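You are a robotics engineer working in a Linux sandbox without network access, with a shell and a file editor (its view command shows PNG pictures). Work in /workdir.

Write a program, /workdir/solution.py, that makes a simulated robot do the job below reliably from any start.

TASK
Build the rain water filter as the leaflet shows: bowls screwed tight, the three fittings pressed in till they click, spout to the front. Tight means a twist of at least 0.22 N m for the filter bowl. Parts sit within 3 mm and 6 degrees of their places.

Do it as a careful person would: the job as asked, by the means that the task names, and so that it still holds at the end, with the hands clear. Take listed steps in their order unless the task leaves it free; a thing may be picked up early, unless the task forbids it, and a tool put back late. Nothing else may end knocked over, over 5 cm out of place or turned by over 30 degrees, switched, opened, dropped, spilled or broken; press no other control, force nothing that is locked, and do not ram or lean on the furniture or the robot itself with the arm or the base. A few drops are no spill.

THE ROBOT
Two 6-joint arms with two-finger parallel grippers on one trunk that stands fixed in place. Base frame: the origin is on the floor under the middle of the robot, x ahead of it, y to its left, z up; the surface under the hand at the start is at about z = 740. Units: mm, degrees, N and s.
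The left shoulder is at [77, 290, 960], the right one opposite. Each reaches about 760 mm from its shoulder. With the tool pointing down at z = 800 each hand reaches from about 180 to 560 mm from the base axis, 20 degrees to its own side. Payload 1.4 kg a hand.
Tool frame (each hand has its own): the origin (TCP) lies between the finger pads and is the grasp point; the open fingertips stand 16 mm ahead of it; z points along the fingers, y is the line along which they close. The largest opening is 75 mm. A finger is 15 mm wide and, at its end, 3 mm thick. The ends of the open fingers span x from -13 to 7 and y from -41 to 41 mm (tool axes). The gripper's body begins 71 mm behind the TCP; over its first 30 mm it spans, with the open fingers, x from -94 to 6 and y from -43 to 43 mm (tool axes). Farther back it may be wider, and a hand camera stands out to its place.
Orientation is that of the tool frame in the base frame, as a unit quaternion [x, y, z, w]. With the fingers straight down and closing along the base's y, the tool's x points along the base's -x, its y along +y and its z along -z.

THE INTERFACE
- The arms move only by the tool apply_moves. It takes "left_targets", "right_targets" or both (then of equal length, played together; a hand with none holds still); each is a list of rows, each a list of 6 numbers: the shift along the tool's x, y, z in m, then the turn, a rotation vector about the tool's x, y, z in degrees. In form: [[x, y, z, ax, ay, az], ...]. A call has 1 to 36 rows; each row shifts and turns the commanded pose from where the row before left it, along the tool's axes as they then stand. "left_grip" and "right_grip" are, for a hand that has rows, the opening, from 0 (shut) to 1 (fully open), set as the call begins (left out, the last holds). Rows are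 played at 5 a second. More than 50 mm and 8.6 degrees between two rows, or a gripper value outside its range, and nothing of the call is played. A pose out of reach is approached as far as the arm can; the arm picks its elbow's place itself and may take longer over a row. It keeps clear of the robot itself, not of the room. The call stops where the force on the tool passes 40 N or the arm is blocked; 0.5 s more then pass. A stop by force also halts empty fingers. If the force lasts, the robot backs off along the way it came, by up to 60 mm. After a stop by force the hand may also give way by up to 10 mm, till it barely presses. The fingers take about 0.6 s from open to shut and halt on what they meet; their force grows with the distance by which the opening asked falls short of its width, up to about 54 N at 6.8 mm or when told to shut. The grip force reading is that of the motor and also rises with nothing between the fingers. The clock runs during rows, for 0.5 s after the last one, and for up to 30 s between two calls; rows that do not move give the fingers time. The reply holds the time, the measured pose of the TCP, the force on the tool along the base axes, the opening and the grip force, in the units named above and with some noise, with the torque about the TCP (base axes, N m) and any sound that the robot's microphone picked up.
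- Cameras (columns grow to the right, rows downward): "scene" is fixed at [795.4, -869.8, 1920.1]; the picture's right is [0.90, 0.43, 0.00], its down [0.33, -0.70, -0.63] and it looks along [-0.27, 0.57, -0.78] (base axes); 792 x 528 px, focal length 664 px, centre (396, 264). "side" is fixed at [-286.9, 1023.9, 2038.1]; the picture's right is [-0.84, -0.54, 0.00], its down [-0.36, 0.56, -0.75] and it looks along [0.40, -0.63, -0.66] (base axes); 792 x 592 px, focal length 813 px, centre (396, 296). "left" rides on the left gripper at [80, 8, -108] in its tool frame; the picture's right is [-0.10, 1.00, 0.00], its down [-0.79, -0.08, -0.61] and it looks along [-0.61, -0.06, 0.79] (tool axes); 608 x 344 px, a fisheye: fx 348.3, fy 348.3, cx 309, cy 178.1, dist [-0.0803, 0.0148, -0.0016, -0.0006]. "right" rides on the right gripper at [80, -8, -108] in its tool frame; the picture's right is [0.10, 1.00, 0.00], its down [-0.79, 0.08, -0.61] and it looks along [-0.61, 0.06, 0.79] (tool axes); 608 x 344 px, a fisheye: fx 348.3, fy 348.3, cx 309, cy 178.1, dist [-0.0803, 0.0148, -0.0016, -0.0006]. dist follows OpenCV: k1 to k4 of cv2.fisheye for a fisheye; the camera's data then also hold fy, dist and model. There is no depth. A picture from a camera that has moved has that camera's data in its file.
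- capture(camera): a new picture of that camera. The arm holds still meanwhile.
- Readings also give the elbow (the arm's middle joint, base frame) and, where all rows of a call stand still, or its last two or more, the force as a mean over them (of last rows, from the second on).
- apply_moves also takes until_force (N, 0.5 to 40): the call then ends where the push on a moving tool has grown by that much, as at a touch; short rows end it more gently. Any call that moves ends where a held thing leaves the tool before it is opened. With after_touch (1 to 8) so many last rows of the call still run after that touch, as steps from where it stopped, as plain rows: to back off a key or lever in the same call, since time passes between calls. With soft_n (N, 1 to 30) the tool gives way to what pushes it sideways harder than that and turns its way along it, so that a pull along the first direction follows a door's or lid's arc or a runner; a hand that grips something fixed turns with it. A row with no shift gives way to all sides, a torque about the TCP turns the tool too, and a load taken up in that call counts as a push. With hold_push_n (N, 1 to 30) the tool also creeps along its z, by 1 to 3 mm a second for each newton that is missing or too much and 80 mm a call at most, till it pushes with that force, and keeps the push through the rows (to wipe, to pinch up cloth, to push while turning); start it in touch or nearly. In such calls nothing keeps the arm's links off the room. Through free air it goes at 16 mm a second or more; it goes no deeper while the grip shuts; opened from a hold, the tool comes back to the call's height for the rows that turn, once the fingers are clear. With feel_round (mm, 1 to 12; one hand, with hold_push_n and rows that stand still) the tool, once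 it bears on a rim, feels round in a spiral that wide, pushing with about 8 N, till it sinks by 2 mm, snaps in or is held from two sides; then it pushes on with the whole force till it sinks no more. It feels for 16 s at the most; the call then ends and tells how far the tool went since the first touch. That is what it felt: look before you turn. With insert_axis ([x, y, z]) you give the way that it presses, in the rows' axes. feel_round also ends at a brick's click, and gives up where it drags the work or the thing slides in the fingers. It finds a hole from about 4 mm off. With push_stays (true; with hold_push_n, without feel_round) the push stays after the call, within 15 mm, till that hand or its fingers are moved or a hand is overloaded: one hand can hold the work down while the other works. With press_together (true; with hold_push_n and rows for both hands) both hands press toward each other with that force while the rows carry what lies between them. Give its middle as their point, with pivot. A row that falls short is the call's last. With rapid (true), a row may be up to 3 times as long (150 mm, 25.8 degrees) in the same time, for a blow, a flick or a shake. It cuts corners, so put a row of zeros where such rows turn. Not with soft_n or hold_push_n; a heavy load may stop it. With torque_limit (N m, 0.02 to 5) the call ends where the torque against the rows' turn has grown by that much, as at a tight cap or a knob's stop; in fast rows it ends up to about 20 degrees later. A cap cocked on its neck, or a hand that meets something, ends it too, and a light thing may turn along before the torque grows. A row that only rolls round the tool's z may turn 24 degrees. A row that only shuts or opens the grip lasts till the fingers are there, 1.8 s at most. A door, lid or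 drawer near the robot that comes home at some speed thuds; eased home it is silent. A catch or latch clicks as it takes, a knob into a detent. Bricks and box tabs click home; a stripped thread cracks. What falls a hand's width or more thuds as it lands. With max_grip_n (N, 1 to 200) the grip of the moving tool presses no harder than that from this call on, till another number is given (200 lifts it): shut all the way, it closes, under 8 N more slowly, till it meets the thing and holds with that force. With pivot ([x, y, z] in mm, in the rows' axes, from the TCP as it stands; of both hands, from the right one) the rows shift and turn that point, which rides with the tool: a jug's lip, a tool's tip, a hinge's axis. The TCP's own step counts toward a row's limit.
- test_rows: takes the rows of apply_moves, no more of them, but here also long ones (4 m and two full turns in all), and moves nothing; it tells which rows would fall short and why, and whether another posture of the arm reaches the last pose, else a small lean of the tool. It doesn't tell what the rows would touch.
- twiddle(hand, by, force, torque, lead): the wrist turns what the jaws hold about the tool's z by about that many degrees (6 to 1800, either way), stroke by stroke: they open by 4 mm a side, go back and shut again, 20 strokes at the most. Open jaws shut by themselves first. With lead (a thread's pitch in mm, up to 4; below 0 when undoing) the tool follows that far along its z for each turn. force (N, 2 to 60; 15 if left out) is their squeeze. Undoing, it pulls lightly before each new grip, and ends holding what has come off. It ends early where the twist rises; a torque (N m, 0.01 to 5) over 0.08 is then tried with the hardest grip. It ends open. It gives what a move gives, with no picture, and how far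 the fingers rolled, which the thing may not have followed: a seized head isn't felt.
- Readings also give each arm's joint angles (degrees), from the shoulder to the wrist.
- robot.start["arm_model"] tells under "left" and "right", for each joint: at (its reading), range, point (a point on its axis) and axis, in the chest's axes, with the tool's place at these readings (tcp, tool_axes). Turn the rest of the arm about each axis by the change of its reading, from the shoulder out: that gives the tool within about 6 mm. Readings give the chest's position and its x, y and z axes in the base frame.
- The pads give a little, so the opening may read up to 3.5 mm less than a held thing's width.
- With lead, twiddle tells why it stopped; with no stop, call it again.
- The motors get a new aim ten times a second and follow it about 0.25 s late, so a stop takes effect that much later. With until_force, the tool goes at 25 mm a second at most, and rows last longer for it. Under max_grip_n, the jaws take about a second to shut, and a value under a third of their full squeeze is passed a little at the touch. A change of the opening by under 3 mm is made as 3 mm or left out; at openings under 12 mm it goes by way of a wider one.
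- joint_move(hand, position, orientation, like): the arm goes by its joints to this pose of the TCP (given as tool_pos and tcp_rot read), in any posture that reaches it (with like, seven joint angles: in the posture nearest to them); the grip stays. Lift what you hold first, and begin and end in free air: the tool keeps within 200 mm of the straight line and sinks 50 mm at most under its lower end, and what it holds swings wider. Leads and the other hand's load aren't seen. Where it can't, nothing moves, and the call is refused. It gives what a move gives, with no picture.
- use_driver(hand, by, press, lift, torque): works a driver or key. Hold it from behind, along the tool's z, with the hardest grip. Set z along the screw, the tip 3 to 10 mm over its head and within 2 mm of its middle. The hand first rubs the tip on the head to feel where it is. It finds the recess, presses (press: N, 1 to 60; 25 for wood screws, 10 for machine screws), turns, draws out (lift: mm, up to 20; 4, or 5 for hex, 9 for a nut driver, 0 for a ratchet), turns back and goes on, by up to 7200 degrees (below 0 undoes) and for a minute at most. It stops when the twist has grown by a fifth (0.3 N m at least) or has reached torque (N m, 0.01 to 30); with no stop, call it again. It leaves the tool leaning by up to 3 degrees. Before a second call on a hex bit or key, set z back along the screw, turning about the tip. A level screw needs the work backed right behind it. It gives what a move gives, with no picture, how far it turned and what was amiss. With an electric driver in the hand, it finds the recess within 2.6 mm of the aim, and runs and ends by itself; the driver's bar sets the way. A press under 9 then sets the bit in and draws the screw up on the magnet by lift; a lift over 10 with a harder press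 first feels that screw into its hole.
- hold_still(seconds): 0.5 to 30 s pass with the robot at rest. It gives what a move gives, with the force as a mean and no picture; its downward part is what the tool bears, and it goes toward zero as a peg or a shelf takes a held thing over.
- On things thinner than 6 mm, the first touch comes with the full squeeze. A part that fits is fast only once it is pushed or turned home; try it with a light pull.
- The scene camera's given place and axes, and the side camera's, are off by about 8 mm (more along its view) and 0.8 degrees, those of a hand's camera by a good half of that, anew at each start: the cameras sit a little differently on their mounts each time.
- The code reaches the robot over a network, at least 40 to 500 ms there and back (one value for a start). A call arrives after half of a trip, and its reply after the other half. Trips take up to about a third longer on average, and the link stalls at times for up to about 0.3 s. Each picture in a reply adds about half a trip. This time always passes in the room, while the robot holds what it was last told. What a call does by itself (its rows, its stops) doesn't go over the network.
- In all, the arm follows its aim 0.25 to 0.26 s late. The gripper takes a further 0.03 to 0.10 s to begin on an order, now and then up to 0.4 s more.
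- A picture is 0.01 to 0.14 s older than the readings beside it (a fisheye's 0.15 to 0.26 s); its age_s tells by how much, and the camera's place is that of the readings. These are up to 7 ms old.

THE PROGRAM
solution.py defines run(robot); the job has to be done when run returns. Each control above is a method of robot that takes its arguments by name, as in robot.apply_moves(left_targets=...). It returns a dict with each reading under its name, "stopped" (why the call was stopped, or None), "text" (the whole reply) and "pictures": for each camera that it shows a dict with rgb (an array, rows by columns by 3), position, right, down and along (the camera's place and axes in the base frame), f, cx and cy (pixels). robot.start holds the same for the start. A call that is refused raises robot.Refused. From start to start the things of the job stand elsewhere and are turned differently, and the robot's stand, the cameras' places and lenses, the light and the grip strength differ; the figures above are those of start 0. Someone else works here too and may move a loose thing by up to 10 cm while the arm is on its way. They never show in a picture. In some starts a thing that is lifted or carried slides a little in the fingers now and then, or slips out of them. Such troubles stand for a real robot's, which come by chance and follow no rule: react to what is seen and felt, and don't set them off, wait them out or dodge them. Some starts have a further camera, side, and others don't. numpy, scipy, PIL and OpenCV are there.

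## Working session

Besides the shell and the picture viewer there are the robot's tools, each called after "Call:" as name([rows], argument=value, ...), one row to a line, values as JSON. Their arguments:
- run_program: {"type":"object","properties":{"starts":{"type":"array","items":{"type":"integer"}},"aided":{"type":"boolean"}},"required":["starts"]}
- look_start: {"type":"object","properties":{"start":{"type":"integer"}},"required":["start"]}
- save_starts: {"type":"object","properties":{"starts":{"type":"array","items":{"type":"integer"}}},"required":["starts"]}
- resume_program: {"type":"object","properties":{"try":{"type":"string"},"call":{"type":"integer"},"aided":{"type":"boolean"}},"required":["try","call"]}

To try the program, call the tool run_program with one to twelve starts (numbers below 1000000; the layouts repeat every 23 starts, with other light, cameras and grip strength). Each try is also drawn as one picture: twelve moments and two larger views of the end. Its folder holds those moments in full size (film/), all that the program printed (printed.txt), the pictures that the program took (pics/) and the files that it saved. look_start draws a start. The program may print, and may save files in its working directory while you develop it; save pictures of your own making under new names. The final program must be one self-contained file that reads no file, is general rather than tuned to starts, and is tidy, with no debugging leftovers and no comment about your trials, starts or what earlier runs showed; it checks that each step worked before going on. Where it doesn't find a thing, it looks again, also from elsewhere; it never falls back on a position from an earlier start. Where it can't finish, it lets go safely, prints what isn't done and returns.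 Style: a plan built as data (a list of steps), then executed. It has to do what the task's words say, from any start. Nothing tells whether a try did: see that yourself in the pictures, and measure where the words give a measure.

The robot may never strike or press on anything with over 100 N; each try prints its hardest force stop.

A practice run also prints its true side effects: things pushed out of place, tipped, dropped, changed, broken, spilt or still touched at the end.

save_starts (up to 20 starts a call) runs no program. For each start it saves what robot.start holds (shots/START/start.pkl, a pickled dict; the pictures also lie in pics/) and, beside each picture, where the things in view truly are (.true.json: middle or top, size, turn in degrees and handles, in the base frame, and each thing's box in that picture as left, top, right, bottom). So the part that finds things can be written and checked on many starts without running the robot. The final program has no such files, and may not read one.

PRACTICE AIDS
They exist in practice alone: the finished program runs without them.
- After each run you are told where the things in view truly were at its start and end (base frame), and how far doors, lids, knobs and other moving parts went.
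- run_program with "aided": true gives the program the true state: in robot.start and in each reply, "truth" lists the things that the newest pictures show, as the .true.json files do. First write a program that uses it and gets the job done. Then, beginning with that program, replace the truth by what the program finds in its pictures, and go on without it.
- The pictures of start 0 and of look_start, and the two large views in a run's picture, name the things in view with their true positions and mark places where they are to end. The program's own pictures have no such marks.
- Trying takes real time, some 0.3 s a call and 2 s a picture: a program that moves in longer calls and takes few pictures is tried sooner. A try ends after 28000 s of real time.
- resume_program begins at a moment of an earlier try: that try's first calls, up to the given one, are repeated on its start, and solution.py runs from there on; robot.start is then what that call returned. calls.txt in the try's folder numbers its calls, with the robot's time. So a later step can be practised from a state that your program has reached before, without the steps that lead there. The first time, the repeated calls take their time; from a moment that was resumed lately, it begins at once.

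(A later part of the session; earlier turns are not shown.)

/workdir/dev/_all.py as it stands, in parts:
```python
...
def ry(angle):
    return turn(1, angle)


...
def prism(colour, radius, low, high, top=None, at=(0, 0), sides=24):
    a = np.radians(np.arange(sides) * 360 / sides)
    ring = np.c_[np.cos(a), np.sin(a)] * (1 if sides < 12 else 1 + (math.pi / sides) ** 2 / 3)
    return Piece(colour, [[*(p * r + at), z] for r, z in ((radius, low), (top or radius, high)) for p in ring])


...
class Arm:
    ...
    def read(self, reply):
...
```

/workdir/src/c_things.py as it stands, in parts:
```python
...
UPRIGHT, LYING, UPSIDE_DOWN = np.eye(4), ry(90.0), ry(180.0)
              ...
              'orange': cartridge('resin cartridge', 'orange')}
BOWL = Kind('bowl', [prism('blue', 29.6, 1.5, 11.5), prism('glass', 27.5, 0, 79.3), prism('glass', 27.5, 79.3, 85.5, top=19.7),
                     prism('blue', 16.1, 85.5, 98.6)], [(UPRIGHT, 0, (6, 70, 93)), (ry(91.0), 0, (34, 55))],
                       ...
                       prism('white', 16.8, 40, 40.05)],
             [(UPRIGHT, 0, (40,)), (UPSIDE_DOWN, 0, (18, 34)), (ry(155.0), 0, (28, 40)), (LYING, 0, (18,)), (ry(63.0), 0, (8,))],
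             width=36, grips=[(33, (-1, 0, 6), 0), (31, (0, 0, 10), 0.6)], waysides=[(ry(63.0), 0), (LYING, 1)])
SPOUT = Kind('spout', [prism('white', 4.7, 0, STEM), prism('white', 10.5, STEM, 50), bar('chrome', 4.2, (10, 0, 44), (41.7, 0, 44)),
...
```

```bash
cd /workdir; cat src/g_plan.py; cat dev/x_base.py dev/x_log.py
```

```text
# ---------------------------------------------------------------- choosing grasps

SPINS = np.arange(0.0, 360, 15)
TILTS = np.arange(-180.0, 180, 7.5)
HOVER = 60.0


@functools.cache
def grasps_of(kind):
    """Tool poses in a thing's frame, by grip and tilt and then by spin about its axis, and their drawbacks."""
    tools = np.array([tool_pose((0, 0, height), SPINS, tilt) @ shift(np.negative(pinch))
                      for height, pinch, _ in kind.grips for tilt in TILTS])
    drawbacks = np.repeat([grip[2] for grip in kind.grips], len(TILTS))[:, None] + 0 * SPINS
    arms = [piece for piece in kind.pieces if kind is SPOUT and piece.colour == 'chrome']
    for pieces, opening, least in [(kind.pieces, kind.width + 6, 1)] + [([piece], kind.width - 2, 3) for piece in arms]:
        balls = gripper_balls(opening)
        points, radii = apply(tools.reshape(-1, 4, 4), balls[:, :3]), balls[:, 3] + 3 * (balls[:, 2] < -55)
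        drawbacks[gaps(points, radii, [(pieces, np.eye(4))], 5).reshape(drawbacks.shape) < least] = np.inf
    return tools, drawbacks


@dataclass(eq=False)
class Station:
    """Where a thing is taken from or put.

    It is clear of everything at lift above the pose, and goes into a hole over the last entry of that. Care weighs
    a tilted hand. Parts that are yet to be mounted do not stand in the way of the station where it is at present.
    """
    pose: np.ndarray
    lift: float = 40.0
    entry: float = 0.0
    cost: float = 0.0
    care: float = 0.3
    present: bool = False


@dataclass
class Hold:
    """How a hand gets at a thing: the tool's pose in the thing's frame, the way out, and the opening on it."""
    arm: Arm
    station: Station
    tool: np.ndarray
    way: np.ndarray
    opening: float


def gap_cost(gap):
    return np.where(gap > -2, 10 / np.clip(gap, 1, 20) - 0.5 + 4 * np.maximum(1 - gap, 0), np.inf)


class Planner:
    """Finds the easiest way of getting a thing to a station, with a change of grasp or of hand where that helps."""
    LEG = 4.0

    def __init__(self, cell, thing, to_come=(), part=None):
        self.cell, self.thing, self.kind, self.to_come = cell, thing, part or thing.kind, list(to_come)
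        self.arms = list(cell.arms.values())
        self.tools, self.drawbacks = grasps_of(self.kind)
        self.openings = (min(self.kind.width + 22, 75), self.kind.width + 12)

    def level_costs(self, station, tools):
        """What can be told of grasps from the table alone."""
        T, balls = station.pose @ tools, gripper_balls(self.openings[-1])
        gap = (T[..., 2, :3] @ balls[:, :3].T + T[..., 2, 3:] - firm_radii(balls)).min(-1) - TABLE
        tilt, roll = angle_between(T[..., :3, 2], -UP), 90 - angle_between(T[..., :3, 1], UP)
        return np.where(gap > 2, station.care * (tilt / 45) ** 2 + (roll / 20) ** 2, np.inf), gap_cost(gap)

    def reach_costs(self, arm, station, tools):
        T = station.pose @ tools
        room = np.minimum(leeway(arm.joints(T)), leeway(arm.joints(shift(0, 0, max(station.lift, HOVER)) @ T)))
        return np.where(room > 2.5, 4 / np.maximum(room, 1), np.inf)

    def gap_costs(self, arm, station, tools):
        """The cost of the gaps round each grasp, with the best way out and opening for it."""
        T = station.pose @ tools

        def least(way, distances, opening, k, itself=()):
            extra = [*itself, *([] if station.present else self.to_come)]
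            q = arm.joints(shift(way[k] * distances[:, None, None]) @ T[k]).reshape(-1, 6)
            gap = self.cell.clearance(arm, np.nan_to_num(q), opening, [self.thing], extra, load=False, far=20)
            return np.where(leeway(q) > 1, gap, -99).reshape(len(distances), -1).min(0)

        up = np.tile(UP, (len(T), 1))
        loaded = least(up, np.linspace(0, station.lift, 4), self.kind.width, slice(None))
        best, ways, openings = np.full(len(T), -99.0), up.copy(), np.zeros(len(T))
        for way in (up, -T[:, :3, 2]):
            for opening in self.openings:
                k = np.nonzero((best < np.minimum(loaded, 6)) & (loaded > -2))[0]
                if len(k):
                    gap = least(way, np.array([0, 12, 25, 40, HOVER]), opening, k, [(self.kind.pieces, station.pose)])
                    k, gap = k[gap > best[k] + 0.5], gap[gap > best[k] + 0.5]
                    best[k], ways[k], openings[k] = gap, way[k], opening
        return gap_cost(np.minimum(best, loaded)), ways, openings

    def costs(self, station, exact=True, arms=None, tools=None):
        """The cost of each grasp at a station, by arm; if not exact, as though nothing stood near."""
        drawbacks = self.drawbacks / 2 if tools is None else 0
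        tools = self.tools if tools is None else tools
        level, table = self.level_costs(station, tools)
        out = []
        for arm in arms or self.arms:
            cost = drawbacks + level
            k = np.isfinite(cost)
            cost[k] += self.reach_costs(arm, station, tools[k])
            k = np.isfinite(cost)
            if k.any():
                cost[k] += self.gap_costs(arm, station, tools[k])[0] if exact else table[k]
            out.append(cost)
        return np.array(out)

    def hold(self, arm, station, tool):
        _, ways, openings = self.gap_costs(arm, station, tool[None])
        return Hold(arm, station, tool, ways[0], openings[0])

    def makeshifts(self, arm):
        """Places to put down a thing that lies so in the hand that none of its safe rests can be reached."""
        turns = [tool_pose((0, 0, 0), 0.0, tilt) @ arm.grasp for tilt in np.arange(-45, 70, 7.5)]
        leans = np.array([angle_between(turned[:3, 2], UP) for turned, _ in self.kind.waysides])
        rests = [(turned, np.abs(angle_between(turned[:3, 2], UP) - leans).min() / 4) for turned in turns]
        stations = self.waysides(sorted(rests, key=lambda rest: rest[1])[:5])
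        return stations + [Station(shift(0, 0, 7) @ s.pose, cost=s.cost + 4) for s in stations]

    def waysides(self, rests=None):
        """Free spots of the table where the thing can be put down, in its safe rests."""
        x, y, _ = self.cell.manifold.pose[:3, 3]
        spots = np.transpose(grid(np.arange(max(x - 215, 290), x + 130, 20), np.arange(y - 480, y + 490, 20), [TABLE + 15]))
        room = gaps(spots[:, None], np.array([self.kind.radius]), self.cell.scenery(self.thing) + self.cell.unknown, 55)
        worth = room - 0.05 * np.abs(norm(np.abs(spots[:, :2]) - (60, 300)) - 400)
        stations = []
        while len(stations) < 400 and (room > 12).any():
            k = np.argmax(np.where(room > 12, worth, -np.inf))
            for turned, cost in rests or self.kind.waysides:
                for yaw in [0] if turned[2, 2] > 0.999 and self.kind.round else range(0, 360, 30):
                    stations.append(Station(shift(*spots[k, :2], 0) @ rz(yaw) @ self.kind.resting(turned), cost=cost + 15 / room[k]))
            room = np.where(norm(spots - spots[k]) < 95, 0, room)
        return stations

    def cheapest(self, costs):
        """Costs by arm and grasp; for a round thing, all spins of a grasp are the same grasp."""
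        return costs.min(-1, keepdims=True) if self.kind.round else costs

    def chain(self, first, goals, tables, direct):
        """The cheapest stations that lead to one of the goals, and the whole cost for each first grasp."""
        stations = list(tables)
        cost = np.array([self.cheapest(tables[s]) for s in stations])
        flat, extra = cost.reshape(len(cost), -1), np.array([s.cost for s in stations])
        is_goal = np.array([s in goals for s in stations])
        rest = np.where(is_goal, extra, np.inf)
        for _ in range(3):
            rest = np.where(is_goal, extra, (flat + (flat + rest[:, None]).min(0)).min(1) + self.LEG + extra)
        through = flat + rest[:, None]
        opening = np.where(is_goal[:, None] & (not direct), np.inf, through)
        whole = first + opening.min(0).reshape(cost.shape[1:]) + self.LEG
        path = [opening[:, self.cheapest(whole).argmin()].argmin()]
        while not is_goal[path[-1]] and len(path) < 5:
            path.append(through[:, (flat[path[-1]] + through.min(0)).argmin()].argmin())
        return [stations[k] for k in path], whole

    def lift(self):
        """How far the thing has to rise from where it is."""
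        x, y, z = apply(inv(self.cell.manifold.pose), self.thing.pose[:3, 3])
        return max(SEATS[self.kind].clear - z, 40) if abs(x) < 42 and abs(y) < 215 and z > DECK - 5 else 40

    def first_leg(self, goals, direct=True):
        """The cost of the whole way, the hold to take the thing by, and the station to take it to."""
        start = Station(self.thing.pose, lift=self.lift(), present=True)
        first = self.costs(start)
        tables, exact = {}, set()
        for more in (lambda: goals, self.waysides) if np.isfinite(first.min()) else ():
            tables.update({s: self.costs(s, False) for s in more()})
            for _ in range(40):
                path, whole = self.chain(first, goals, tables, direct)
                if exact.issuperset(path) or np.isinf(whole.min()):
                    break
                tables.update({s: self.costs(s) for s in path if s not in exact})
                exact.update(path)
            if whole.min() < 2 * self.LEG + 3:
                break
        if np.isinf(first.min()) or np.isinf(whole.min()):
            return np.inf, None, None
        arm, *grasp = np.unravel_index(whole.argmin(), whole.shape)
        return whole.min(), self.hold(self.arms[arm], start, self.tools[tuple(grasp)]), path[0]

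    def landing(self, arm, stations):
        """The best hold at one of the stations for the thing as it lies in the hand, if there is any."""
        tools = rz(np.arange(0, 360, 7.5) if self.kind.round else np.zeros(1)) @ inv(arm.grasp)
        options = [(self.costs(s, False, [arm], tools).min() + s.cost, s) for s in stations]
        best = (np.inf, None, None)
        for least, station in sorted(options, key=lambda option: option[0]):
            if least < best[0]:
                costs = self.costs(station, True, [arm], tools)[0] + station.cost
                best = min(best, (costs.min(), station, tools[costs.argmin()]), key=lambda option: option[0])
        return self.hold(arm, *best[1:]) if best[1] else None

    def turning_hold(self, pose, angle):
        """A hold for working on the thing in its seat, and how much of a turn by the angle it allows."""
        turns = np.linspace(0, np.clip(angle, -120, 120), int(min(abs(angle), 119) / 20) + 2)
        stations = [Station(pose @ rz(a), lift=0, care=2) for a in turns]
        costs = np.maximum.accumulate([self.costs(s) for s in stations])[1:]
        costs += 3 * (len(costs) / np.arange(1, len(turns)) - 1)[:, None, None, None]
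        if np.isinf(costs.min()):
            raise Trouble(f'there is no grasp for the {self.kind.name} in its seat')
        k, arm, *grasp = np.unravel_index(costs.argmin(), costs.shape)
        holds = [self.hold(self.arms[arm], s, self.tools[tuple(grasp)]) for s in stations[:k + 2]]
        holds[0].opening = min(hold.opening for hold in holds)
        return holds[0], turns[k + 1]

import pickle, time
_out = open('out.txt', 'w')
_print = print
def print(*a): _print(*a, file=_out, flush=True)
np.set_printoptions(precision=2, suppress=True, linewidth=190)
import base64,zlib,traceback
NAMES={'seal':'rubber seal','bowl':'filter bowl','gauge':'pressure gauge','spout':'outlet spout'}
ALL={k.name:k for k,_ in INVENTORY}
class Spy:
    def __init__(s,r):
        s.r=r;s.n=0;s.said=set();s.t=r.start.get('time',0);s.truth=r.start.get('truth');s.pics=0;s.start=r.start;s.Refused=r.Refused
    def __getattr__(s,name):
        f=getattr(s.r,name)
        def call(**k):
            s.n+=1;rep=f(**k);s.t=rep.get('time',s.t)
            if name=='capture':s.truth=rep.get('truth');s.pics+=1
            if rep.get('stopped'):log('STOP',rep['stopped'])
            for l in rep.get('text','').splitlines():
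                if l.lower().startswith('heard'):log(l)
                elif name!='capture' and not rep.get('stopped') and not l.startswith(('left_','right_','time','chest','truth')) and l[:25] not in s.said:log('TEXT',l[:300]);s.said.add(l[:25])
            return rep
        return call
SPY=None;CELL_=None
def log(*a):print('%4d %4.0f'%(SPY.n,SPY.t),*a)
def r1(v):return str(np.round(v,1).tolist()).replace(' ','')
def to_true():
    M=CELL_.manifold.pose;return shift(490+50*round((M[0,3]-490)/50),10+50*round((M[1,3]-10)/50),740)@inv(M)
def versus(kind,pose):
    P=to_true()@pose;c=apply(P,kind.middle);T=[t for t in SPY.truth or [] if t['name']==NAMES.get(kind.name,kind.name)]
    me='at%s tilt%d'%(str(np.round(c).astype(int).tolist()).replace(' ',''),round(angle_between(P[:3,2],UP)))+('' if kind.round else ' yaw%d'%wrap(heading(P[:3,0])+90))
    if not T:return me
    t=min(T,key=lambda t:norm(c-t['centre']));return me+' | true-est%s tilt%d'%(r1(t['centre']-c),t['tilt'])+('' if kind.round else ' yaw%d'%t['yaw'])
FITS=[]
_fit=fit_thing
def fit_thing(*a,**k):
    f=_fit(*a,**k);FITS.append(f);SW[0]=a[0] is SPOUT and a[1][2,2]>.9;del FITS[:-14];return f
def sh(n=1):
    r=' '.join('%d/%d'%(f.agreeing,f.expected) for f in (FITS if n>1 else [max(FITS[-(5 if SW[0] else 1):],key=lambda f:f.share)] if FITS else [])[-n:]);return r
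SW=[0]
def wrapm(cls,name,before=None,after=None):
    old=getattr(cls,name)
    def new(self,*a,**k):
        if before:before(self,*a,**k)
        r=old(self,*a,**k)
        if after:after(self,r,*a,**k)
        return r
    setattr(cls,name,new)
def hd(h):
    T=h.station.pose@h.tool
    return '%s q%s tilt%d roll%d o%d%s'%(h.arm.hand[0],str(np.round(h.arm.joints(T)).astype(int).tolist()).replace(' ',''),angle_between(T[:3,2],-UP),90-angle_between(T[:3,1],UP),h.opening,'' if h.way[2]>.999 else ' back')
def save_state(b):
    c=b.cell
    st=dict(M=c.manifold.pose,things=[(t.kind.name,t.pose,t.seat,t.lost,t.missed,t.faint,t.threaded,t.fast) for t in c.things],labels={y:k.name for y,k in b.labels.items()},
      arms={h:dict({k:getattr(a,k) for k in('lag','way','trim','tints','synced','aim','reading','opening')},cal=(a.calibration.values,a.calibration.spread,a.calibration.sightings,a.calibration.finger_sightings)) for h,a in c.arms.items()})
    pickle.dump(st,open('state_%d.pkl'%SPY.n,'wb'))
def step_in(name):
    def f(b,kind,y):
        log('==',name,kind.name,y,'cpu%d'%time.process_time());save_state(b)
    return f
for _n in('clear','place','screw','press'):wrapm(Builder,_n,step_in(_n))
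wrapm(Builder,'take',lambda b,t,h:log(' take',t.kind.name,hd(h)))
wrapm(Builder,'grip',lambda b,k,h,g,*a:log('  aim',versus(k,g@inv(h.tool)),sh()),lambda b,r,k,h,g,*a:log('  gripped %.1f miss'%h.arm.opening,r1(h.arm.miss(g)),hd(h) if h.station.lift==0 else ''))
wrapm(Builder,'check_hand',lambda b,a:setattr(b,'g0',a.grasp),lambda b,s,a:log('  inhand',r1(untwist(a.grasp@shift(a.held.kind.middle)@inv(b.g0@shift(a.held.kind.middle)))[[4]]),r1(apply(a.grasp,a.held.kind.middle)-apply(b.g0,a.held.kind.middle)),sh(2),'o%.1f'%a.opening,versus(a.held.kind,s.pose@inv(a.calibration.mount())@a.grasp),'bias',r1(apply(s.bias,a.tool[:3,3])-a.tool[:3,3]) if s.sighting else None))
_settle=Arm.settle
def settle(a,goal,back,point=(0,0,0),*x,**k):
    M=[];a.miss=lambda g,p=(0,0,0):(M.append(Arm.miss(a,g,p)),M[-1])[1]
    try:_settle(a,goal,back,point,*x,**k)
    finally:del a.miss
    if norm(M[-1])>2.5:log('   settle',r1(M),'F',r1(a.force))
Arm.settle=settle
wrapm(Planner,'makeshifts',lambda p,a:log(' MAKESHIFT'))
def played(a,r,aims,*x,**k):
    d=a.aim-a.reading
    if VERB or (np.abs(d).max()>5 and norm(a.force)<9):log('   OFF',a.hand[0],'aim',r1(a.aim),'d',r1(d),'F',r1(a.force),len(aims))
VERB=False
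wrapm(Arm,'play',None,played)
def skipping(name):
    old=getattr(Builder,name)
    setattr(Builder,name,lambda b,k,y:None if STATE and b.seated(k,y) and (b.seated(k,y).fast or k not in(BOWL,HOSE_TAIL,GAUGE,SPOUT)) else old(b,k,y))
def lower_in(b,a,st,g):
    log('  lower',hd(b.way_out[a]),'to',r1((to_true()@st.pose)[:3,3]));b.cell.goal=(g,a.grasp[:3,3])
wrapm(Builder,'lower',lower_in,lambda b,r,a,st,g:log('   down',r1(a.miss(g,a.grasp[:3,3])),'F',r1(a.force)))
def pushed(a,r,f,p,q):
    log('   push',f,r1(apply(inv(CELL_.manifold.pose)@a.tool,p)),'F',r1(a.force))
wrapm(Arm,'push',None,pushed)
wrapm(Builder,'confirm',None,lambda b,r,a,t,*x:log('  confirm',versus(t.kind,t.pose),sh()))
def swung(b,r,a,g,s,e,f=0):
    if r>.3:log('   swing %.0f torque %.2f'%(e,r),r1(a.miss(g(e))))
    b.swings=getattr(b,'swings',[])+[(e-s,r)]
wrapm(Builder,'swing',None,swung)
def screwed(b,r,k,y):log('  turned',sum(d for d,_ in b.swings if d<0),'free torque',r1(np.percentile([t*100 for d,t in b.swings if d<-10],[10,50,90])))
wrapm(Builder,'screw',lambda b,k,y:setattr(b,'swings',[]),screwed)
class Abort(Exception):pass
def recovering(b):
    log(' recover');b.troubles=getattr(b,'troubles',0)+1
    if b.troubles>MAXT:raise Abort()
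MAXT=5
wrapm(Builder,'recover',recovering)
wrapm(Builder,'astray',None,lambda b,r,t:t.kind.round or log('  astray %.1f'%r,versus(t.kind,t.pose),sh()))
wrapm(Watcher,'seek',lambda w,t:log(' SEEK',t.kind.name,versus(t.kind,t.pose),sh()),lambda w,r,t:log('  found',versus(t.kind,t.pose),sh()))
def surveyed(w,labels):
    log('survey',[k.name[:4] for k in labels.values()],'pics',SPY.pics,'sightings',[len(a.calibration.sightings) for a in w.cell.arms.values()]);SPY.truth=[t for T in SEEN[::-1] for t in T]
    print('   ',[(t.kind.name[:5],versus(t.kind,t.pose).split('true-est')[-1].split(' ')[0]) for t in w.cell.things]);BUILDER.labels=labels
SEEN=[]
wrapm(Watcher,'survey',None,surveyed)
def looked(c,s,a):
    SEEN.append(SPY.truth or [])
    pickle.dump(dict(pose=s.pose,mount=a.calibration.mount(),opening=a.opening,hand=a.hand,M=c.manifold.pose,truth=SPY.truth,held=a.held and (a.held.kind.name,a.grasp),things=[(t.kind.name,t.pose) for t in c.standing(c.manifold)]),open('look_%d.pkl'%SPY.n,'wb'))
wrapm(Cell,'look',None,looked)
STATE=globals().get('STATE')
for _n in('clear','place','screw','press'):skipping(_n)
def built(b,r,robot):
    global CELL_,BUILDER
    CELL_,BUILDER=b.cell,b
    if STATE:
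        st=pickle.loads(zlib.decompress(base64.b64decode(STATE)));c=b.cell;c.manifold=Thing(MANIFOLD,st['M']);c.things=[Thing(ALL[n],*x) for n,*x in st['things']]
        for h,d in st['arms'].items():
            a=c.arms[h];k=a.calibration;k.values,k.spread,k.sightings,k.finger_sightings=d.pop('cal');a.__dict__.update(d)
        for t in c.things:
            if t.kind is BOWL and t.seat is not None and len(st['things'][0])<6 and np.allclose(t.pose,b.seat_pose(t.seat,SEATS[BOWL].home)):t.fast=True
        b.labels={y:ALL[n] for y,n in st['labels'].items()};b.watcher.survey=lambda:b.labels
wrapm(Builder,'__init__',None,built)
_run=run
def run(robot):
    global SPY
    SPY=Spy(robot)
    if STATE:
        SPY.start=robot.hold_still(seconds=.5);SPY.n=CALL+1
    try:_run(SPY)
    except Exception:print(traceback.format_exc())
    log('END pics',SPY.pics,'cpu%d'%time.process_time())
```

```bash
cd /workdir; sed -n 1,290p src/h_work.py
```

```text
# ---------------------------------------------------------------- keeping track of the things

INVENTORY = [(LEAFLET, 1), (BOWL, 3), *[(kind, 1) for kind in CARTRIDGES.values()], (SEAL_REST, 1), (HOLDER, 1),
             (SEAL, 3), (HOSE_TAIL, 1), (GAUGE, 1), (SPOUT, 1)]


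class Watcher:
    """Finds the things, notices when one is no longer where it was, and finds it again."""

    def __init__(self, cell):
        self.cell = cell

    def find_manifold(self):
        cell = self.cell
        shots = [Shot(picture, stated_pose(picture), []) for picture in cell.robot.start['pictures'].values()]
        cell.unknown = [([block('dark', (200, 900), (-800, 800), (TABLE, TABLE + 110))], np.eye(4))]
        for arm, swing in itertools.product(cell.arms.values(), (25, 0, 45)):
            pose = find_manifold(shots)
            if pose is not None:
                cell.manifold = Thing(MANIFOLD, pose)
                cell.unknown = [([block('dark', (-300, 300), (-700, 700), (0, 100)),
                                  block('dark', (105, 400), (-320, 250), (0, 290))], pose)]
                return
            cell.travel(arm, np.array([swing, 0, 85, 65, 90, 0.0]))
            pictures = [cell.robot.capture(camera=name)['pictures'][name] for name in (arm.hand, 'scene')]
            shots = [Shot(picture, stated_pose(picture), []) for picture in pictures] + shots[:4]
        raise Trouble('the manifold is nowhere to be seen')

    def sweep(self, calibrate=False):
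        """Pictures of the whole table."""
        cell, shots = self.cell, []
        points = cell.table_points()
        wanted = np.full(len(points), 2)
        for arm in cell.arms.values():
            new = cell.calibrate(arm) if calibrate else self.views(apply(cell.manifold.pose, (0, 0, DECK)), 400, 1, arm)
            for shot in new[:3:2]:
                wanted -= shot.sees(points, 22) & (norm(points - shot.pose[:3, 3]) < 520)
            shots += new + list(cell.sweep(arm, points, wanted, new[0]))
        for shot in shots:
            shot.pose = shot.arm.calibration.camera(shot.q, shot.sighting)
        return shots

    def whole_table(self, shots):
        centre = self.cell.manifold.pose[:2, 3]
        return Search(shots, centre - (330, 640), centre + (390, 640))

    def survey(self):
        """Finds everything; returns the cartridge that the label of each neck asks for."""
        cell = self.cell
        self.find_manifold()
        for arm in cell.arms.values():
            arm.calibration.learn_mount(Shot(cell.robot.start['pictures'][arm.hand], None, arm.tints), arm.opening)
        shots = self.sweep(calibrate=True)
        labels = self.read_labels(shots)
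        for _ in range(3):
            search, missing = self.whole_table(shots), []
            for kind, count in INVENTORY:
                count -= sum(thing.kind is kind for thing in cell.things)
                fits = search.find(kind, cell.scenery(), count) if count else []
                cell.things += [Thing(kind, kind.tidy(fit.pose)) for fit in fits]
                missing += [kind] * (count - len(fits))
            if not missing:
                break
            shots = self.sweep()
        if any(kind in SEATS for kind in missing):
            raise Trouble('not found: ' + ', '.join(kind.name for kind in missing))
        cell.unknown = [(cell.unknown[0][0][1:], cell.manifold.pose)] if LEAFLET in missing else []
        return labels

    def read_labels(self, shots):
        points = apply(self.cell.manifold.pose, [(-42, y + LABEL_OFFSET, LABEL_HEIGHT) for y in NECKS])
        seen = np.array([shot.sees(points) & (shot.pose[2, 3] - TABLE < 1.5 * (points[:, 0] - shot.pose[0, 3])) for shot in shots])
        shares = {colour: (np.array([pick(shot.map(colour), shot.pixels(points)) for shot in shots]) * seen).sum(0) / (seen.sum(0) + 1)
                  for colour in CARTRIDGES}
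        order = max(itertools.permutations(CARTRIDGES), key=lambda order: sum(shares[c][k] for k, c in enumerate(order)))
        return {y: CARTRIDGES[colour] for y, colour in zip(NECKS, order)}

    def look(self, arm, *but):
        """Takes a picture, and marks as lost what it should show but does not."""
        shot = self.cell.look(arm)
        camera = inv(shot.pose)
        for thing in self.cell.standing(self.cell.manifold, *but):
            distance = norm(apply(camera, thing.middle))
            if thing.seat is None and distance < 380 and shot.sees(apply(thing.pose, thing.kind.skin)).mean() > 0.75:
                scenery = self.cell.scenery(thing) + arm.load()
                fit = fit_thing(thing.kind, thing.pose, level_spread(thing.kind, thing.pose, 3, 2, 1, 3), [shot], scenery, (5, 2.5))
                thing.lost = fit.expected > 25 and fit.share < (0.08 if thing.faint else 0.15)
        return shot

    def views(self, point, distance, count, arm=None, start=0):
        """Pictures of a place from different sides, by the given arm or else by the nearer one."""
        cell, shots, used = self.cell, [], []
        arms = sorted(cell.arms.values(), key=lambda a: (a is not arm, -SIDE[a.hand] * point[1]))
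        sides = np.roll([(-40, 40), (35, 50), (0, 75), (0, 25), (-70, 55), (70, 35)], -start, 0)
        for arm, (turn, depression) in itertools.product(arms, sides):
            if len(shots) < count:
                posture = cell.viewpoint(arm, point, cell.bearing(arm, point) + turn, depression, distance)
                if posture is not None and all(np.abs(posture - q).max() > 10 for q in used):
                    cell.travel(arm, posture)
                    shots.append(cell.look(arm))
                    used.append(posture)
        if not shots:
            raise Trouble('a place cannot be looked at')
        return shots

    def refit(self, thing, shots, sideways=3.0, upward=2.0, lean=2.0):
        """Takes the thing's pose from the pictures, or marks it as lost; tells whether they show it."""
        kind = thing.kind
        swivels = (0, 14, -14, 28, -28) if kind is SPOUT and thing.pose[2, 2] > 0.9 else (0,)
        fit = max((fit_thing(kind, pose, level_spread(kind, pose, sideways, upward, lean, 6), shots, self.cell.scenery(thing))
                   for pose in thing.pose @ rz(np.array(swivels, float))), key=lambda fit: fit.share)
        thing.lost = not thing.shows_in(fit)
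        if not thing.lost:
            thing.pose = kind.tidy(fit.pose)
        return not thing.lost

    def seek(self, thing):
        """Looks for a lost thing, first round where it was and then everywhere."""
        kind, middle, was = thing.kind, thing.middle, thing.pose
        rests = list(kind.rests)
        if abs(apply(inv(self.cell.manifold.pose), middle)[0]) < 140 and kind in SEATS:
            rests += [(turned, on, heights) for turned, raised, heights in kind.rests if not raised
                      for on in ((DECK, NECK_TOP) if kind in (SEAL, BOWL) and turned is UPRIGHT else (DECK,))]
        shots = []
        for attempt in range(3):
            if attempt < 2:
                shots += self.views(middle, 230 + 100 * attempt, 3, start=3 * attempt)
            search = Search(shots, middle[:2] - 190, middle[:2] + 190) if attempt < 2 else self.whole_table(self.sweep())
            for fit in search.find(kind, self.cell.scenery(), 1, rests, lean=6, hints=[was]):
                thing.pose, thing.lost = kind.tidy(fit.pose), False
                thing.faint = norm(thing.middle - middle) < 4
                if norm(thing.middle - middle) < 50 or self.refit(thing, self.views(thing.middle, 190, 2), lean=4):
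                    return
                thing.pose = was
        thing.missed += 1
        if kind not in SEATS:
            thing.lost = False
            return
        if thing.missed > 1:
            self.cell.things.remove(thing)
        raise Trouble(f'the {kind.name} is nowhere to be seen')

    def catch_up(self):
        for thing in list(self.cell.things):
            if thing.lost:
                self.seek(thing)


# ---------------------------------------------------------------- handling the things

HOPS = [np.zeros(3)] + [apply(rz(angle), (radius, 0, 0)) for radius, angles in
                        ((2.0, (0, 180, 60, 240, 120, 300)), (3.8, (0, 180, 30, 210, 330, 150, 60, 240, 300, 120, 90, 270)))
                        for angle in np.array(angles, float)]


class Builder:
    """Does the steps of the plan."""
    PITCH = 3.0

    def __init__(self, robot):
        self.cell = Cell(robot)
        self.watcher = Watcher(self.cell)
        self.way_out = {}

    def seat_pose(self, y, height, yaw=180.0):
        return self.cell.manifold.pose @ shift(0, y, height) @ rz(yaw)

    def goals(self, kind, y):
        seat = SEATS[kind]
        return [Station(self.seat_pose(y, seat.release, 180.0 + turn), seat.clear - seat.release, seat.rim - seat.release,
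                        abs(turn) / 60, care=1) for turn in ([0] if kind.round else range(-135, 136, 15))]

    def seated(self, kind, y):
        return next((t for t in self.cell.things if t.kind is kind and t.seat == y), None)

    def spare(self, kind):
        things = [t for t in self.cell.things if t.kind is kind and t.seat is None]
        if not things:
            raise Trouble(f'no {kind.name} is at hand')
        return things

    def sits(self, thing, y):
        seat = SEATS[thing.kind]
        x, dy, z = apply(inv(self.seat_pose(y, 0)), thing.pose[:3, 3])
        lowest = seat.loose if thing.kind is BOWL and not thing.threaded else seat.home
        return (not thing.lost and math.hypot(x, dy) < 3.5 and lowest - 4.5 < z < seat.loose + 4.5
                and angle_between(thing.pose[:3, 2], UP) < (6 if thing.kind is SEAL else 10))

    # -- grasping and letting go

    def approach(self, thing, hold, pose):
        """Takes the open hand to the thing's side and returns a picture from there."""
        cell, arm = self.cell, hold.arm
        cell.travel(arm, arm.joints(shift(HOVER * hold.way) @ pose @ hold.tool), hold.opening)
        shot = self.watcher.look(arm, thing)
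        if any(other.lost and norm(other.middle - thing.middle) < 220 for other in cell.things):
            raise Trouble(f'something has moved near the {thing.kind.name}')
        return shot

    def grip(self, kind, hold, goal, force=200):
        arm = hold.arm
        self.way_out[arm] = hold
        arm.settle(goal, 25 * hold.way, tolerance=1.3, along=1.3)
        arm.wait(5, 0, max_grip_n=force)
        if not max(0.3 * kind.width, kind.width - 5.5) < arm.opening < kind.width + 2.5:
            raise Trouble(f'the fingers have not got the {kind.name}')

    def let_go(self, kind, hold):
        arm = hold.arm
        arm.relax()
        arm.wait(3, kind.width + 9)
        arm.held = None
        arm.wait(2, hold.opening)
        arm.glide(shift(HOVER * hold.way) @ arm.tool, 6)
        self.way_out.pop(arm, None)

    def take(self, thing, hold):
        arm, kind = hold.arm, thing.kind
        shots = self.watcher.views(thing.middle, 170, 1, arm) if kind.radius < 45 and kind is not SEAL else []
        shots.append(self.approach(thing, hold, thing.pose))
        if not self.watcher.refit(thing, shots, 2.5, 1.2):
            raise Trouble(f'the {kind.name} is not where it was')
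        spin = heading((inv(thing.pose) @ hold.station.pose)[:3, 0]) if kind.round else 0.0
        thing_pose = thing.pose @ rz(spin)
        pose = shots[-1].bias @ thing_pose
        thing.lost, thing.seat = True, None
        tips = apply(thing_pose @ hold.tool, finger_sections(kind.width)[:, 0].reshape(-1, 3))
        rise = np.clip(min(TABLE + 1.5, thing.middle[2] - 4.5) - tips[:, 2].min(), 0, 4)
        self.grip(kind, hold, shift(0, 0, rise) @ pose @ hold.tool)
        x, _, z, _, turn, _ = untwist(inv(arm.tool) @ pose @ hold.tool)
        thing.lost, arm.held, arm.grasp = False, thing, twist((x, 0, z, 0, turn, 0)) @ inv(hold.tool)
        arm.width = arm.opening
        arm.glide(shift(0, 0, hold.station.lift) @ arm.tool, 6)
        del self.way_out[arm]

    def check_hand(self, arm):
        """Looks at how the thing lies in the hand; returns the picture."""
        kind = arm.held.kind
        if arm.opening < arm.width - min(4, 0.5 * arm.width):
            raise Trouble(f'the {kind.name} has slipped out of the hand')
        shot = self.watcher.look(arm)
        tool, roll = shot.pose @ inv(arm.calibration.mount()), 5 if kind is SEAL else 1
        pose = tool @ arm.grasp

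        def fit_from(start, far, turn, radii):
            spread = spread_about(start, tool, far, 0.4, far, roll, turn, roll)
            return fit_thing(kind, start, spread, [shot], self.cell.scenery(), radii, slack=0.2)

        def likelier(fit, other, factor):
            return other if other.agreeing > factor * fit.agreeing + 5 and other.share > fit.share else fit

        wide = (4, 8, (9, 6, 4, 2.5, 1.5))
        fit = likelier(fit_from(pose, 1.3, 2, (3, 2, 1.5)), fit_from(pose, *wide), 1.15)
        if fit.share < 0.33:
            ways = (pose[:3, 2], tool[:3, 2])
            slid = [shift(far * way) @ pose for way in ways for far in (-22, -11, 11, 22)]
            slid += [tool @ ry(turn) @ arm.grasp for turn in (-32.0, -16.0, 16.0, 32.0)]
            fit = likelier(fit, max((fit_from(start, *wide) for start in slid), key=lambda other: other.share), 1.4)
        if fit.share > 0.2:
            arm.grasp = inv(tool) @ fit.pose
        return shot

    def lower(self, arm, station, goal):
        """Sets the held thing down; where it stands on the rim of its hole, tries beside that spot."""
        foot, heights = arm.grasp[:3, 3], []
        if station.lift > 60:
            arm.settle(shift(0, 0, station.lift - 12) @ goal, 12 * UP, foot, 1.5)
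            arm.glide(shift(0, 0, 20) @ goal, 5)

        def attempt(hop):
            at = shift(hop) @ goal
            arm.settle(shift(0, 0, station.entry + 5) @ at, 15 * UP, foot, 0.7 if station.care == 1 else 1.5, 2)
            arm.glide(shift(0, 0, -2) @ at, 2.5)
            if station.entry:
                arm.push(3, foot, arm.q)
            return arm.miss(at, foot)[2]

        for hop in HOPS:
            heights.append(attempt(hop))
            if not station.entry or heights[-1] < max(0.5 * station.entry, min(max(heights), station.entry + 2) - 3.5):
                return
        raise Trouble(f'the {arm.held.kind.name} does not go into its hole')

    def put(self, arm, *choices):
        """Puts the held thing on the best of the first stations that allow it, else aside; returns the station."""
        thing = arm.held
        planner = Planner(self.cell, thing)
        for _ in range(3):
```

```bash
cd /workdir; sed -n 291,540p src/h_work.py
```

```text
            hold = next(filter(None, (planner.landing(arm, stations) for stations in choices)), None)
            hold = hold or planner.landing(arm, planner.waysides()) or planner.landing(arm, planner.makeshifts(arm))
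            if not hold:
                raise Trouble(f'there is no place for the {thing.kind.name}')
            tool, grasp = hold.station.pose @ hold.tool, arm.grasp
            self.cell.travel(arm, arm.joints(shift(0, 0, hold.station.lift) @ tool))
            shot = self.check_hand(arm)
            if alike(thing.kind, grasp, arm.grasp, 3, 5):
                break
        self.way_out[arm] = hold
        self.lower(arm, hold.station, shot.bias @ tool @ grasp @ inv(arm.grasp))
        thing.pose = tool @ grasp
        self.let_go(thing.kind, hold)
        return hold.station

    def confirm(self, arm, thing, pose, sideways=3.0, upward=1.0):
        """Looks whether the thing is near the pose, and looks for it if not."""
        thing.pose = pose
        if not self.watcher.refit(thing, [self.watcher.look(arm, thing)], sideways, upward):
            self.watcher.seek(thing)

    def recover(self):
        """Gets the hands free and empty after a step has failed."""
        for arm in self.cell.arms.values():
            hold = self.way_out.pop(arm, None)
            arm.wait(2)
            if arm.held and arm.opening < arm.width - min(4, 0.5 * arm.width):
                arm.held.pose = shift(*arm.tool[:2, 3], TABLE)
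                arm.held.lost, arm.held = True, None
            if hold and not arm.held:
                arm.relax()
                arm.wait(3, hold.opening)
            if hold or not arm.synced:
                rise = hold.way * HOVER if hold and not arm.held else UP * (hold.station.lift if hold else 30)
                arm.follow([q for q in arm.joints(shift(np.linspace(0, rise, 10)) @ arm.tool) if leeway(q) > 0])
            if arm.held:
                thing = arm.held
                self.put(arm)
                self.confirm(arm, thing, thing.pose)

    def abandon(self, arm):
        """Lowers the held thing straight down till it touches something, and lets go there."""
        with contextlib.suppress(Trouble):
            drops = np.arange(0, apply(arm.tool @ arm.grasp, arm.held.kind.corners)[:, 2].min() - TABLE + 4, 4)
            arm.follow([q for q in arm.joints(shift(0, 0, -drops) @ arm.tool) if leeway(q) > 0], until_force=8)
        arm.wait(4, arm.held.kind.width + 15)
        arm.held = None
        arm.glide(shift(0, 0, HOVER) @ arm.tool, 6)

    # -- the steps

    def clear(self, kind, y):
        """Moves a fitting aside while that can be done, if the bowls would bar the way to it."""
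        self.watcher.catch_up()
        thing = self.spare(kind)[0]
        bowls = [(BOWL.pieces, self.seat_pose(neck, SEATS[BOWL].home)) for neck in NECKS]
        planner = Planner(self.cell, thing, bowls)
        now, later = (planner.costs(Station(thing.pose, present=present)).min() for present in (True, False))
        if later > now + 3:
            _, hold, station = planner.first_leg(self.goals(kind, y), direct=False)
            if hold:
                self.take(thing, hold)
                self.put(hold.arm, [station])
                self.confirm(hold.arm, thing, thing.pose)

    def place(self, kind, y):
        """Brings a part of the kind to its seat."""
        goals = self.goals(kind, y)
        for _ in range(5):
            self.watcher.catch_up()
            for thing in self.cell.things:
                if thing.kind is kind and thing.seat in (None, y) and not thing.fast:
                    thing.seat = y if self.sits(thing, y) else None
            if self.seated(kind, y):
                return
            spare = [t for t in self.spare(kind) if norm(t.middle[:2] - goals[0].pose[:2, 3]) < 55] or self.spare(kind)
            legs = [(*Planner(self.cell, thing).first_leg(goals), thing) for thing in spare]
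            _, hold, station, thing = min(legs, key=lambda leg: leg[0])
            if not hold:
                raise Trouble(f'there is no grasp for the {kind.name}')
            self.take(thing, hold)
            station = self.put(hold.arm, [station], goals)
            if station in goals:
                self.confirm(hold.arm, thing, shift(0, 0, SEATS[kind].loose - SEATS[kind].release) @ thing.pose, 0.8, 2)
            else:
                self.confirm(hold.arm, thing, thing.pose)
        raise Trouble(f'the {kind.name} does not sit in its place')

    def swing(self, arm, goal, start, end, force=0.0):
        """Turns the hand about a seat's axis; goal gives the tool's pose for an angle."""
        angles = np.linspace(start, end, int(abs(end - start) / 6) + 2)[1:]
        extra = arm.bend_for(-force * UP, arm.tool[:3, 3])
        aims = arm.aims_for(arm.joints(np.array([goal(a) for a in angles])), extra)
        arm.play(aims + aims[-1:] * 2)
        return abs(arm.torque[2])

    def screw(self, kind, y):
        """Turns a bowl down its thread and tightens it."""
        thing, seat = self.seated(kind, y), SEATS[kind]
        hold, stroke = Planner(self.cell, thing).turning_hold(self.seat_pose(y, seat.home), -360)
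        arm, pose = hold.arm, self.seat_pose(y, thing.pose[2, 3] - TABLE)
        bias, turned = self.approach(thing, hold, pose).bias, 0.0

        def goal(angle):
            height = max(pose[2, 3] - TABLE - self.PITCH * turned / 360, seat.home)
            return bias @ self.seat_pose(y, height) @ rz(angle) @ hold.tool

        thing.lost, thing.threaded, twist_felt = True, True, 0.0
        self.grip(kind, hold, goal(0), 30)
        while twist_felt < 0.45 and turned < 1500:
            angles = np.linspace(0, stroke, int(abs(stroke) / 35) + 2)
            for start, end in zip(angles, angles[1:]):
                twist_felt, turned = self.swing(arm, goal, start, end, 2.5), turned + start - end
                if twist_felt > 0.45:
                    break
            arm.relax()
            arm.wait(3, hold.opening)
            self.swing(arm, goal, end, 0)
            arm.wait(5, 0, max_grip_n=30 if twist_felt < 0.45 else 200)
        for angle in np.arange(0, max(stroke, -30), -1.5):
            twist_felt = self.swing(arm, goal, angle, angle - 1.5)
            if twist_felt > 0.8:
                break
        self.let_go(kind, hold)
        thing.pose, thing.lost = self.seat_pose(y, seat.home), False
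        if twist_felt < 0.55 or turned < 360 * (seat.loose - seat.home) / self.PITCH - 200:
            self.watcher.refit(thing, self.watcher.views(thing.middle, 220, 2, start=3), 1, 5)
        thing.fast = twist_felt > 0.55 and self.sits(thing, y) and thing.pose[2, 3] < TABLE + seat.home + 3
        if not thing.fast:
            thing.threaded = twist_felt > 0.45
            raise Trouble('the bowl is not screwed home')

    def astray(self, thing):
        """The turn that brings a thing in its port to the front without passing the bowls."""
        return 0.0 if thing.kind.round else (90 - heading((inv(self.cell.manifold.pose) @ thing.pose)[:3, 0])) % 360 - 270

    def swivel(self, arm, thing, goal, turn):
        """Turns the spout in the hand till the pictures show it facing the front; tells whether they do."""
        start, y = 0.0, thing.seat
        for _ in range(5):
            self.swing(arm, goal, start, turn, 1.5)
            thing.pose = self.seat_pose(y, SEATS[SPOUT].home + 2, 180 - self.astray(thing) + turn - start)
            if not self.watcher.refit(thing, [self.cell.look(arm)], 0.8, 1.2):
                return False
            start, turn = turn, turn + self.astray(thing)
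            if not 1.5 < abs(turn - start) < 20:
                break
        return abs(turn - start) < 2.5

    def press(self, kind, y):
        """Turns a fitting the right way round in its port and presses it in."""
        thing, seat, part = self.seated(kind, y), SEATS[kind], BARB if kind is HOSE_TAIL else kind
        for _ in range(4):
            wanted = self.astray(thing)
            pose = self.seat_pose(y, np.clip(thing.pose[2, 3] - TABLE, seat.home + 1, seat.loose + 1), 180 - wanted)
            hold, turn = Planner(self.cell, thing, part=part).turning_hold(pose, wanted)
            arm = hold.arm
            pose = self.approach(thing, hold, pose).bias @ pose
            thing.lost = True
            self.grip(part, hold, pose @ hold.tool)
            ready = kind.round or self.swivel(arm, thing, lambda angle: pose @ rz(angle) @ hold.tool, turn)
            thing.fast = ready and self.click(arm, inv(hold.tool)[:3, 3])
            self.let_go(part, hold)
            if thing.fast:
                thing.pose, thing.lost = self.seat_pose(y, seat.home), False
                return
            self.watcher.seek(thing)
            if ready or not self.sits(thing, y):
                break
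        raise Trouble(f'the {kind.name} has not clicked home')

    def click(self, arm, foot):
        """Presses harder and harder till the fitting in the hand clicks."""
        arm.sounds, posture = '', arm.q
        for force in (6, 12, 17, 22, 26, 30):
            with contextlib.suppress(Trouble):
                arm.push(force, foot, posture)
            if 'snap' in arm.sounds or 'click' in arm.sounds:
                return True
        return False


# ---------------------------------------------------------------- the plan

@dataclass
class Step:
    words: str
    kind: Kind
    y: float
    actions: tuple
    needed: bool = True


def make_plan(cell, labels):
    """The leaflet's stages in their order; within a stage the steps' order is free."""
    def necks(*kinds):
        side = np.mean([apply(inv(cell.manifold.pose), t.middle)[1] for t in cell.things if t.kind in kinds])
        return sorted(NECKS, key=lambda y: -abs(y - side))

    fittings = [(kind, PORTS[kind.name]) for kind in (HOSE_TAIL, GAUGE, SPOUT)]
    return [[Step(f'the {kind.name} laid within reach', kind, y, ('clear',), False) for kind, y in fittings],
            [Step(f'the seal on neck {NECKS.index(y) + 1}', SEAL, y, ('place',)) for y in necks(SEAL)],
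            [Step(f'the {labels[y].name} in its neck', labels[y], y, ('place',)) for y in necks(*labels.values())],
            [Step(f'the bowl screwed on neck {NECKS.index(y) + 1}', BOWL, y, ('place', 'screw')) for y in necks(BOWL)],
            [Step(f'the {kind.name} pressed in', kind, y, ('place', 'press')) for kind, y in fittings]]


def attempt(action, *arguments):
    """Tells whether the action went through."""
    try:
        action(*arguments)
    except (Trouble, ArithmeticError, LookupError, ValueError) as trouble:
        print(f'Trouble: {trouble}.')
        return False
    return True


def execute(builder, plan):
    """Does the plan's stages as far as that goes; returns the steps that are left."""
    for k, stage in enumerate(plan):
        waiting = list(stage)
        for step in [step for _ in range(2) for step in stage for _ in range(3)]:
            if step in waiting:
                if all(attempt(getattr(builder, action), step.kind, step.y) for action in step.actions):
                    waiting.remove(step)
                elif not any(attempt(builder.recover) for _ in range(3)):
                    return [step for step in sum(plan[k + 1:], waiting) if step.needed]
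        if any(step.needed for step in waiting):
            return sum(plan[k + 1:], waiting)
    return []


def build(builder):
    left = execute(builder, make_plan(builder.cell, builder.watcher.survey()))
    print('Not done: ' + '; '.join(step.words for step in left) + '.' if left else 'The filter is built.')


def run(robot):
    builder = Builder(robot)
    if not attempt(build, builder):
        print('Not done: the whole filter.')
    for arm in builder.cell.arms.values():
        if arm.held:
            attempt(builder.abandon, arm)
        attempt(builder.cell.park, arm)
```

```bash
cd /workdir; cp -r src /tmp/src_ctx5; python3 - <<'E'
import re
def sub(f,a,b,n=1):
    s=open(f).read(); assert s.count(a)>=1,(f,a); open(f,'w').write(s.replace(a,b))
sub('src/c_things.py',"prism('glass', 27.5, 0, 79.3), prism('glass', 27.5, 79.3, 85.5, top=19.7)","prism('glass', 27.9, 0, 80.5), prism('glass', 27.9, 80.5, 85.5, top=21)")
sub('src/c_things.py',"(ry(63.0), 0, (8,))","(ry(61.5), 0, (8,))")
sub('src/c_things.py',"waysides=[(ry(63.0), 0), (LYING, 1)]","waysides=[(ry(61.5), 0), (LYING, 1)]")
sub('dev/x_log.py',"l[:25] not in s.said:","l[:25] not in s.said and 'joints allow' not in l:")
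E
cat dev/t33.py | head -60; cat dev/world.py
```

```text
import sys;sys.argv=['x'];__name__='x'
exec(open('/workdir/dev/show.py').read())
NAMES={'seal':'rubber seal','bowl':'filter bowl','gauge':'pressure gauge','spout':'outlet spout'}
import collections
R=collections.defaultdict(list)
for f in sorted(glob.glob('/workdir/runs/*/out.txt')):
    run=f.split('/')[-2]
    if run<'019':continue
    prev=''
    for l in open(f):
        if 'inhand' in l and 'inhand' not in prev:
            n=int(l.split()[0]);s=load_look(run,n);d=s.d;k=ALL[d['held'][0]];tool=d['pose']@inv(d['mount']);P=tool@d['held'][1];M=d['M'];back=M@inv(true_manifold(M))
            T=[t for t in d['truth'] if t['name']==NAMES.get(k.name,k.name)]
            if not T:continue
            t=min(T,key=lambda t:norm(apply(back,t['centre'])-apply(P,k.middle)));c=apply(back,t['centre'])
            sc=[(MANIFOLD.pieces,M)]+[(kk.pieces,p) for kk,p in s.things[:-1]];roll=5 if k is SEAL else 1
            F=[fit_thing(k,P,spread_about(P,tool,far,.4,far,roll,turn,roll),[s],sc,r,slack=.2) for far,turn,r in((1.3,2,(3,2,1.5)),(4,8,(9,6,4,2.5,1.5)))]
            e=[np.r_[(c-apply(p,k.middle))@tool[:3,:3],angle_between(p[:3,2],UP)-t['tilt']] for p in(P,F[0].pose,F[1].pose)]
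            R[k.name if 'cartr' not in k.name else 'cartridge'].append((run,n,'None' not in l,np.array(e),F[0].share,F[1].share,angle_between(apply(P,k.middle)-s.pose[:3,3],-P[:3,2])))
        prev=l
pickle.dump(dict(R),open('/tmp/inhand.pkl','wb'))
for k,L in R.items():
    for sighted in (True,False):
        E=np.array([e for _,_,s,e,*_ in L if s==sighted and np.abs(e[0,:3]).max()<9])
        if len(E):print(k,sighted,len(E),' '.join('%s±%s'%(str(np.round(E[:,i,:3].mean(0),1)),str(np.round(E[:,i,:3].std(0),1))) for i in range(3)),'tilt',np.sqrt((E[:,:,3]**2).mean(0)).round(1))
exec(open('/workdir/dev/lib.py').read())
import time,types
LAY=pickle.load(open('/workdir/dev/layouts.pkl','rb'))
KINDS={'rubber seal':SEAL,'filter bowl':BOWL,'pressure gauge':GAUGE,'outlet spout':SPOUT,'hose tail':HOSE_TAIL,'seal rest':SEAL_REST,'fittings holder':HOLDER,**{k.name:k for k in CARTRIDGES.values()}}
def pose_of(t):
    k=KINDS[t['name']];yaw,tilt=t['yaw'],t['tilt'];c=np.array(t['centre'])
    if k in(SEAL_REST,HOLDER):R=rz(yaw+90.)
    elif k is SPOUT:R=rz(yaw-90.) if tilt<45 else rz(yaw*1.)@rx(90.)@rz(-8.)
    elif k is GAUGE and tilt==155:R=rz(-158.)@ry(155.)
    else:R=rz(yaw*1.)@ry(float(tilt))
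    P=k.resting(R,16 if k is SEAL else 10 if k is SPOUT and tilt<6 and c[2]>770 else 0);return shift(c[0],c[1],0)@P
def world(s):
    st=pickle.load(open(f'/workdir/shots/{s}/start.pkl','rb'));M,T=LAY[s]
    cell=Cell(types.SimpleNamespace(start=st));cell.manifold=Thing(MANIFOLD,M)
    cell.things=[Thing(KINDS[t['name']],pose_of(t)) for t in T if t['name'] in KINDS]
    pts=np.vstack([apply(t.pose,t.kind.skin) for t in cell.things])
    d=next(d for d in range(205,400,5) if gaps(pts[None],np.zeros(len(pts)),[(LEAFLET.pieces,M@shift(d,0,0))],50)[0]>25)
    cell.things.append(Thing(LEAFLET,M@shift(d,0,0)))
    return cell
def describe(h):
    T=h.station.pose@h.tool;p=T[:3,3];b=heading(p-(60,300*SIDE[h.arm.hand],0));z=T[:3,2]
    return '%s q%s tilt%d roll%d o%d%s'%(h.arm.hand[0],np.round(h.arm.joints(T)[3:]).astype(int),angle_between(z,-UP),90-angle_between(T[:3,1],UP),h.opening,'' if h.way[2]>.999 else ' back')
ALL={k.name:k for k,_ in INVENTORY}
def from_state(run,n):
    st=pickle.load(open(f'/workdir/runs/{run}/state_{n}.pkl','rb'));c=Cell(types.SimpleNamespace(start=pickle.load(open('/workdir/shots/0/start.pkl','rb'))))
    c.manifold=Thing(MANIFOLD,st['M']);c.things=[Thing(ALL[n],*x[:3]) for n,*x in st['things']]
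    for h,d in st['arms'].items():
        a=c.arms[h];k=a.calibration;k.values,k.spread,k.sightings,k.finger_sightings=d.pop('cal');a.__dict__.update(d)
    return c
```

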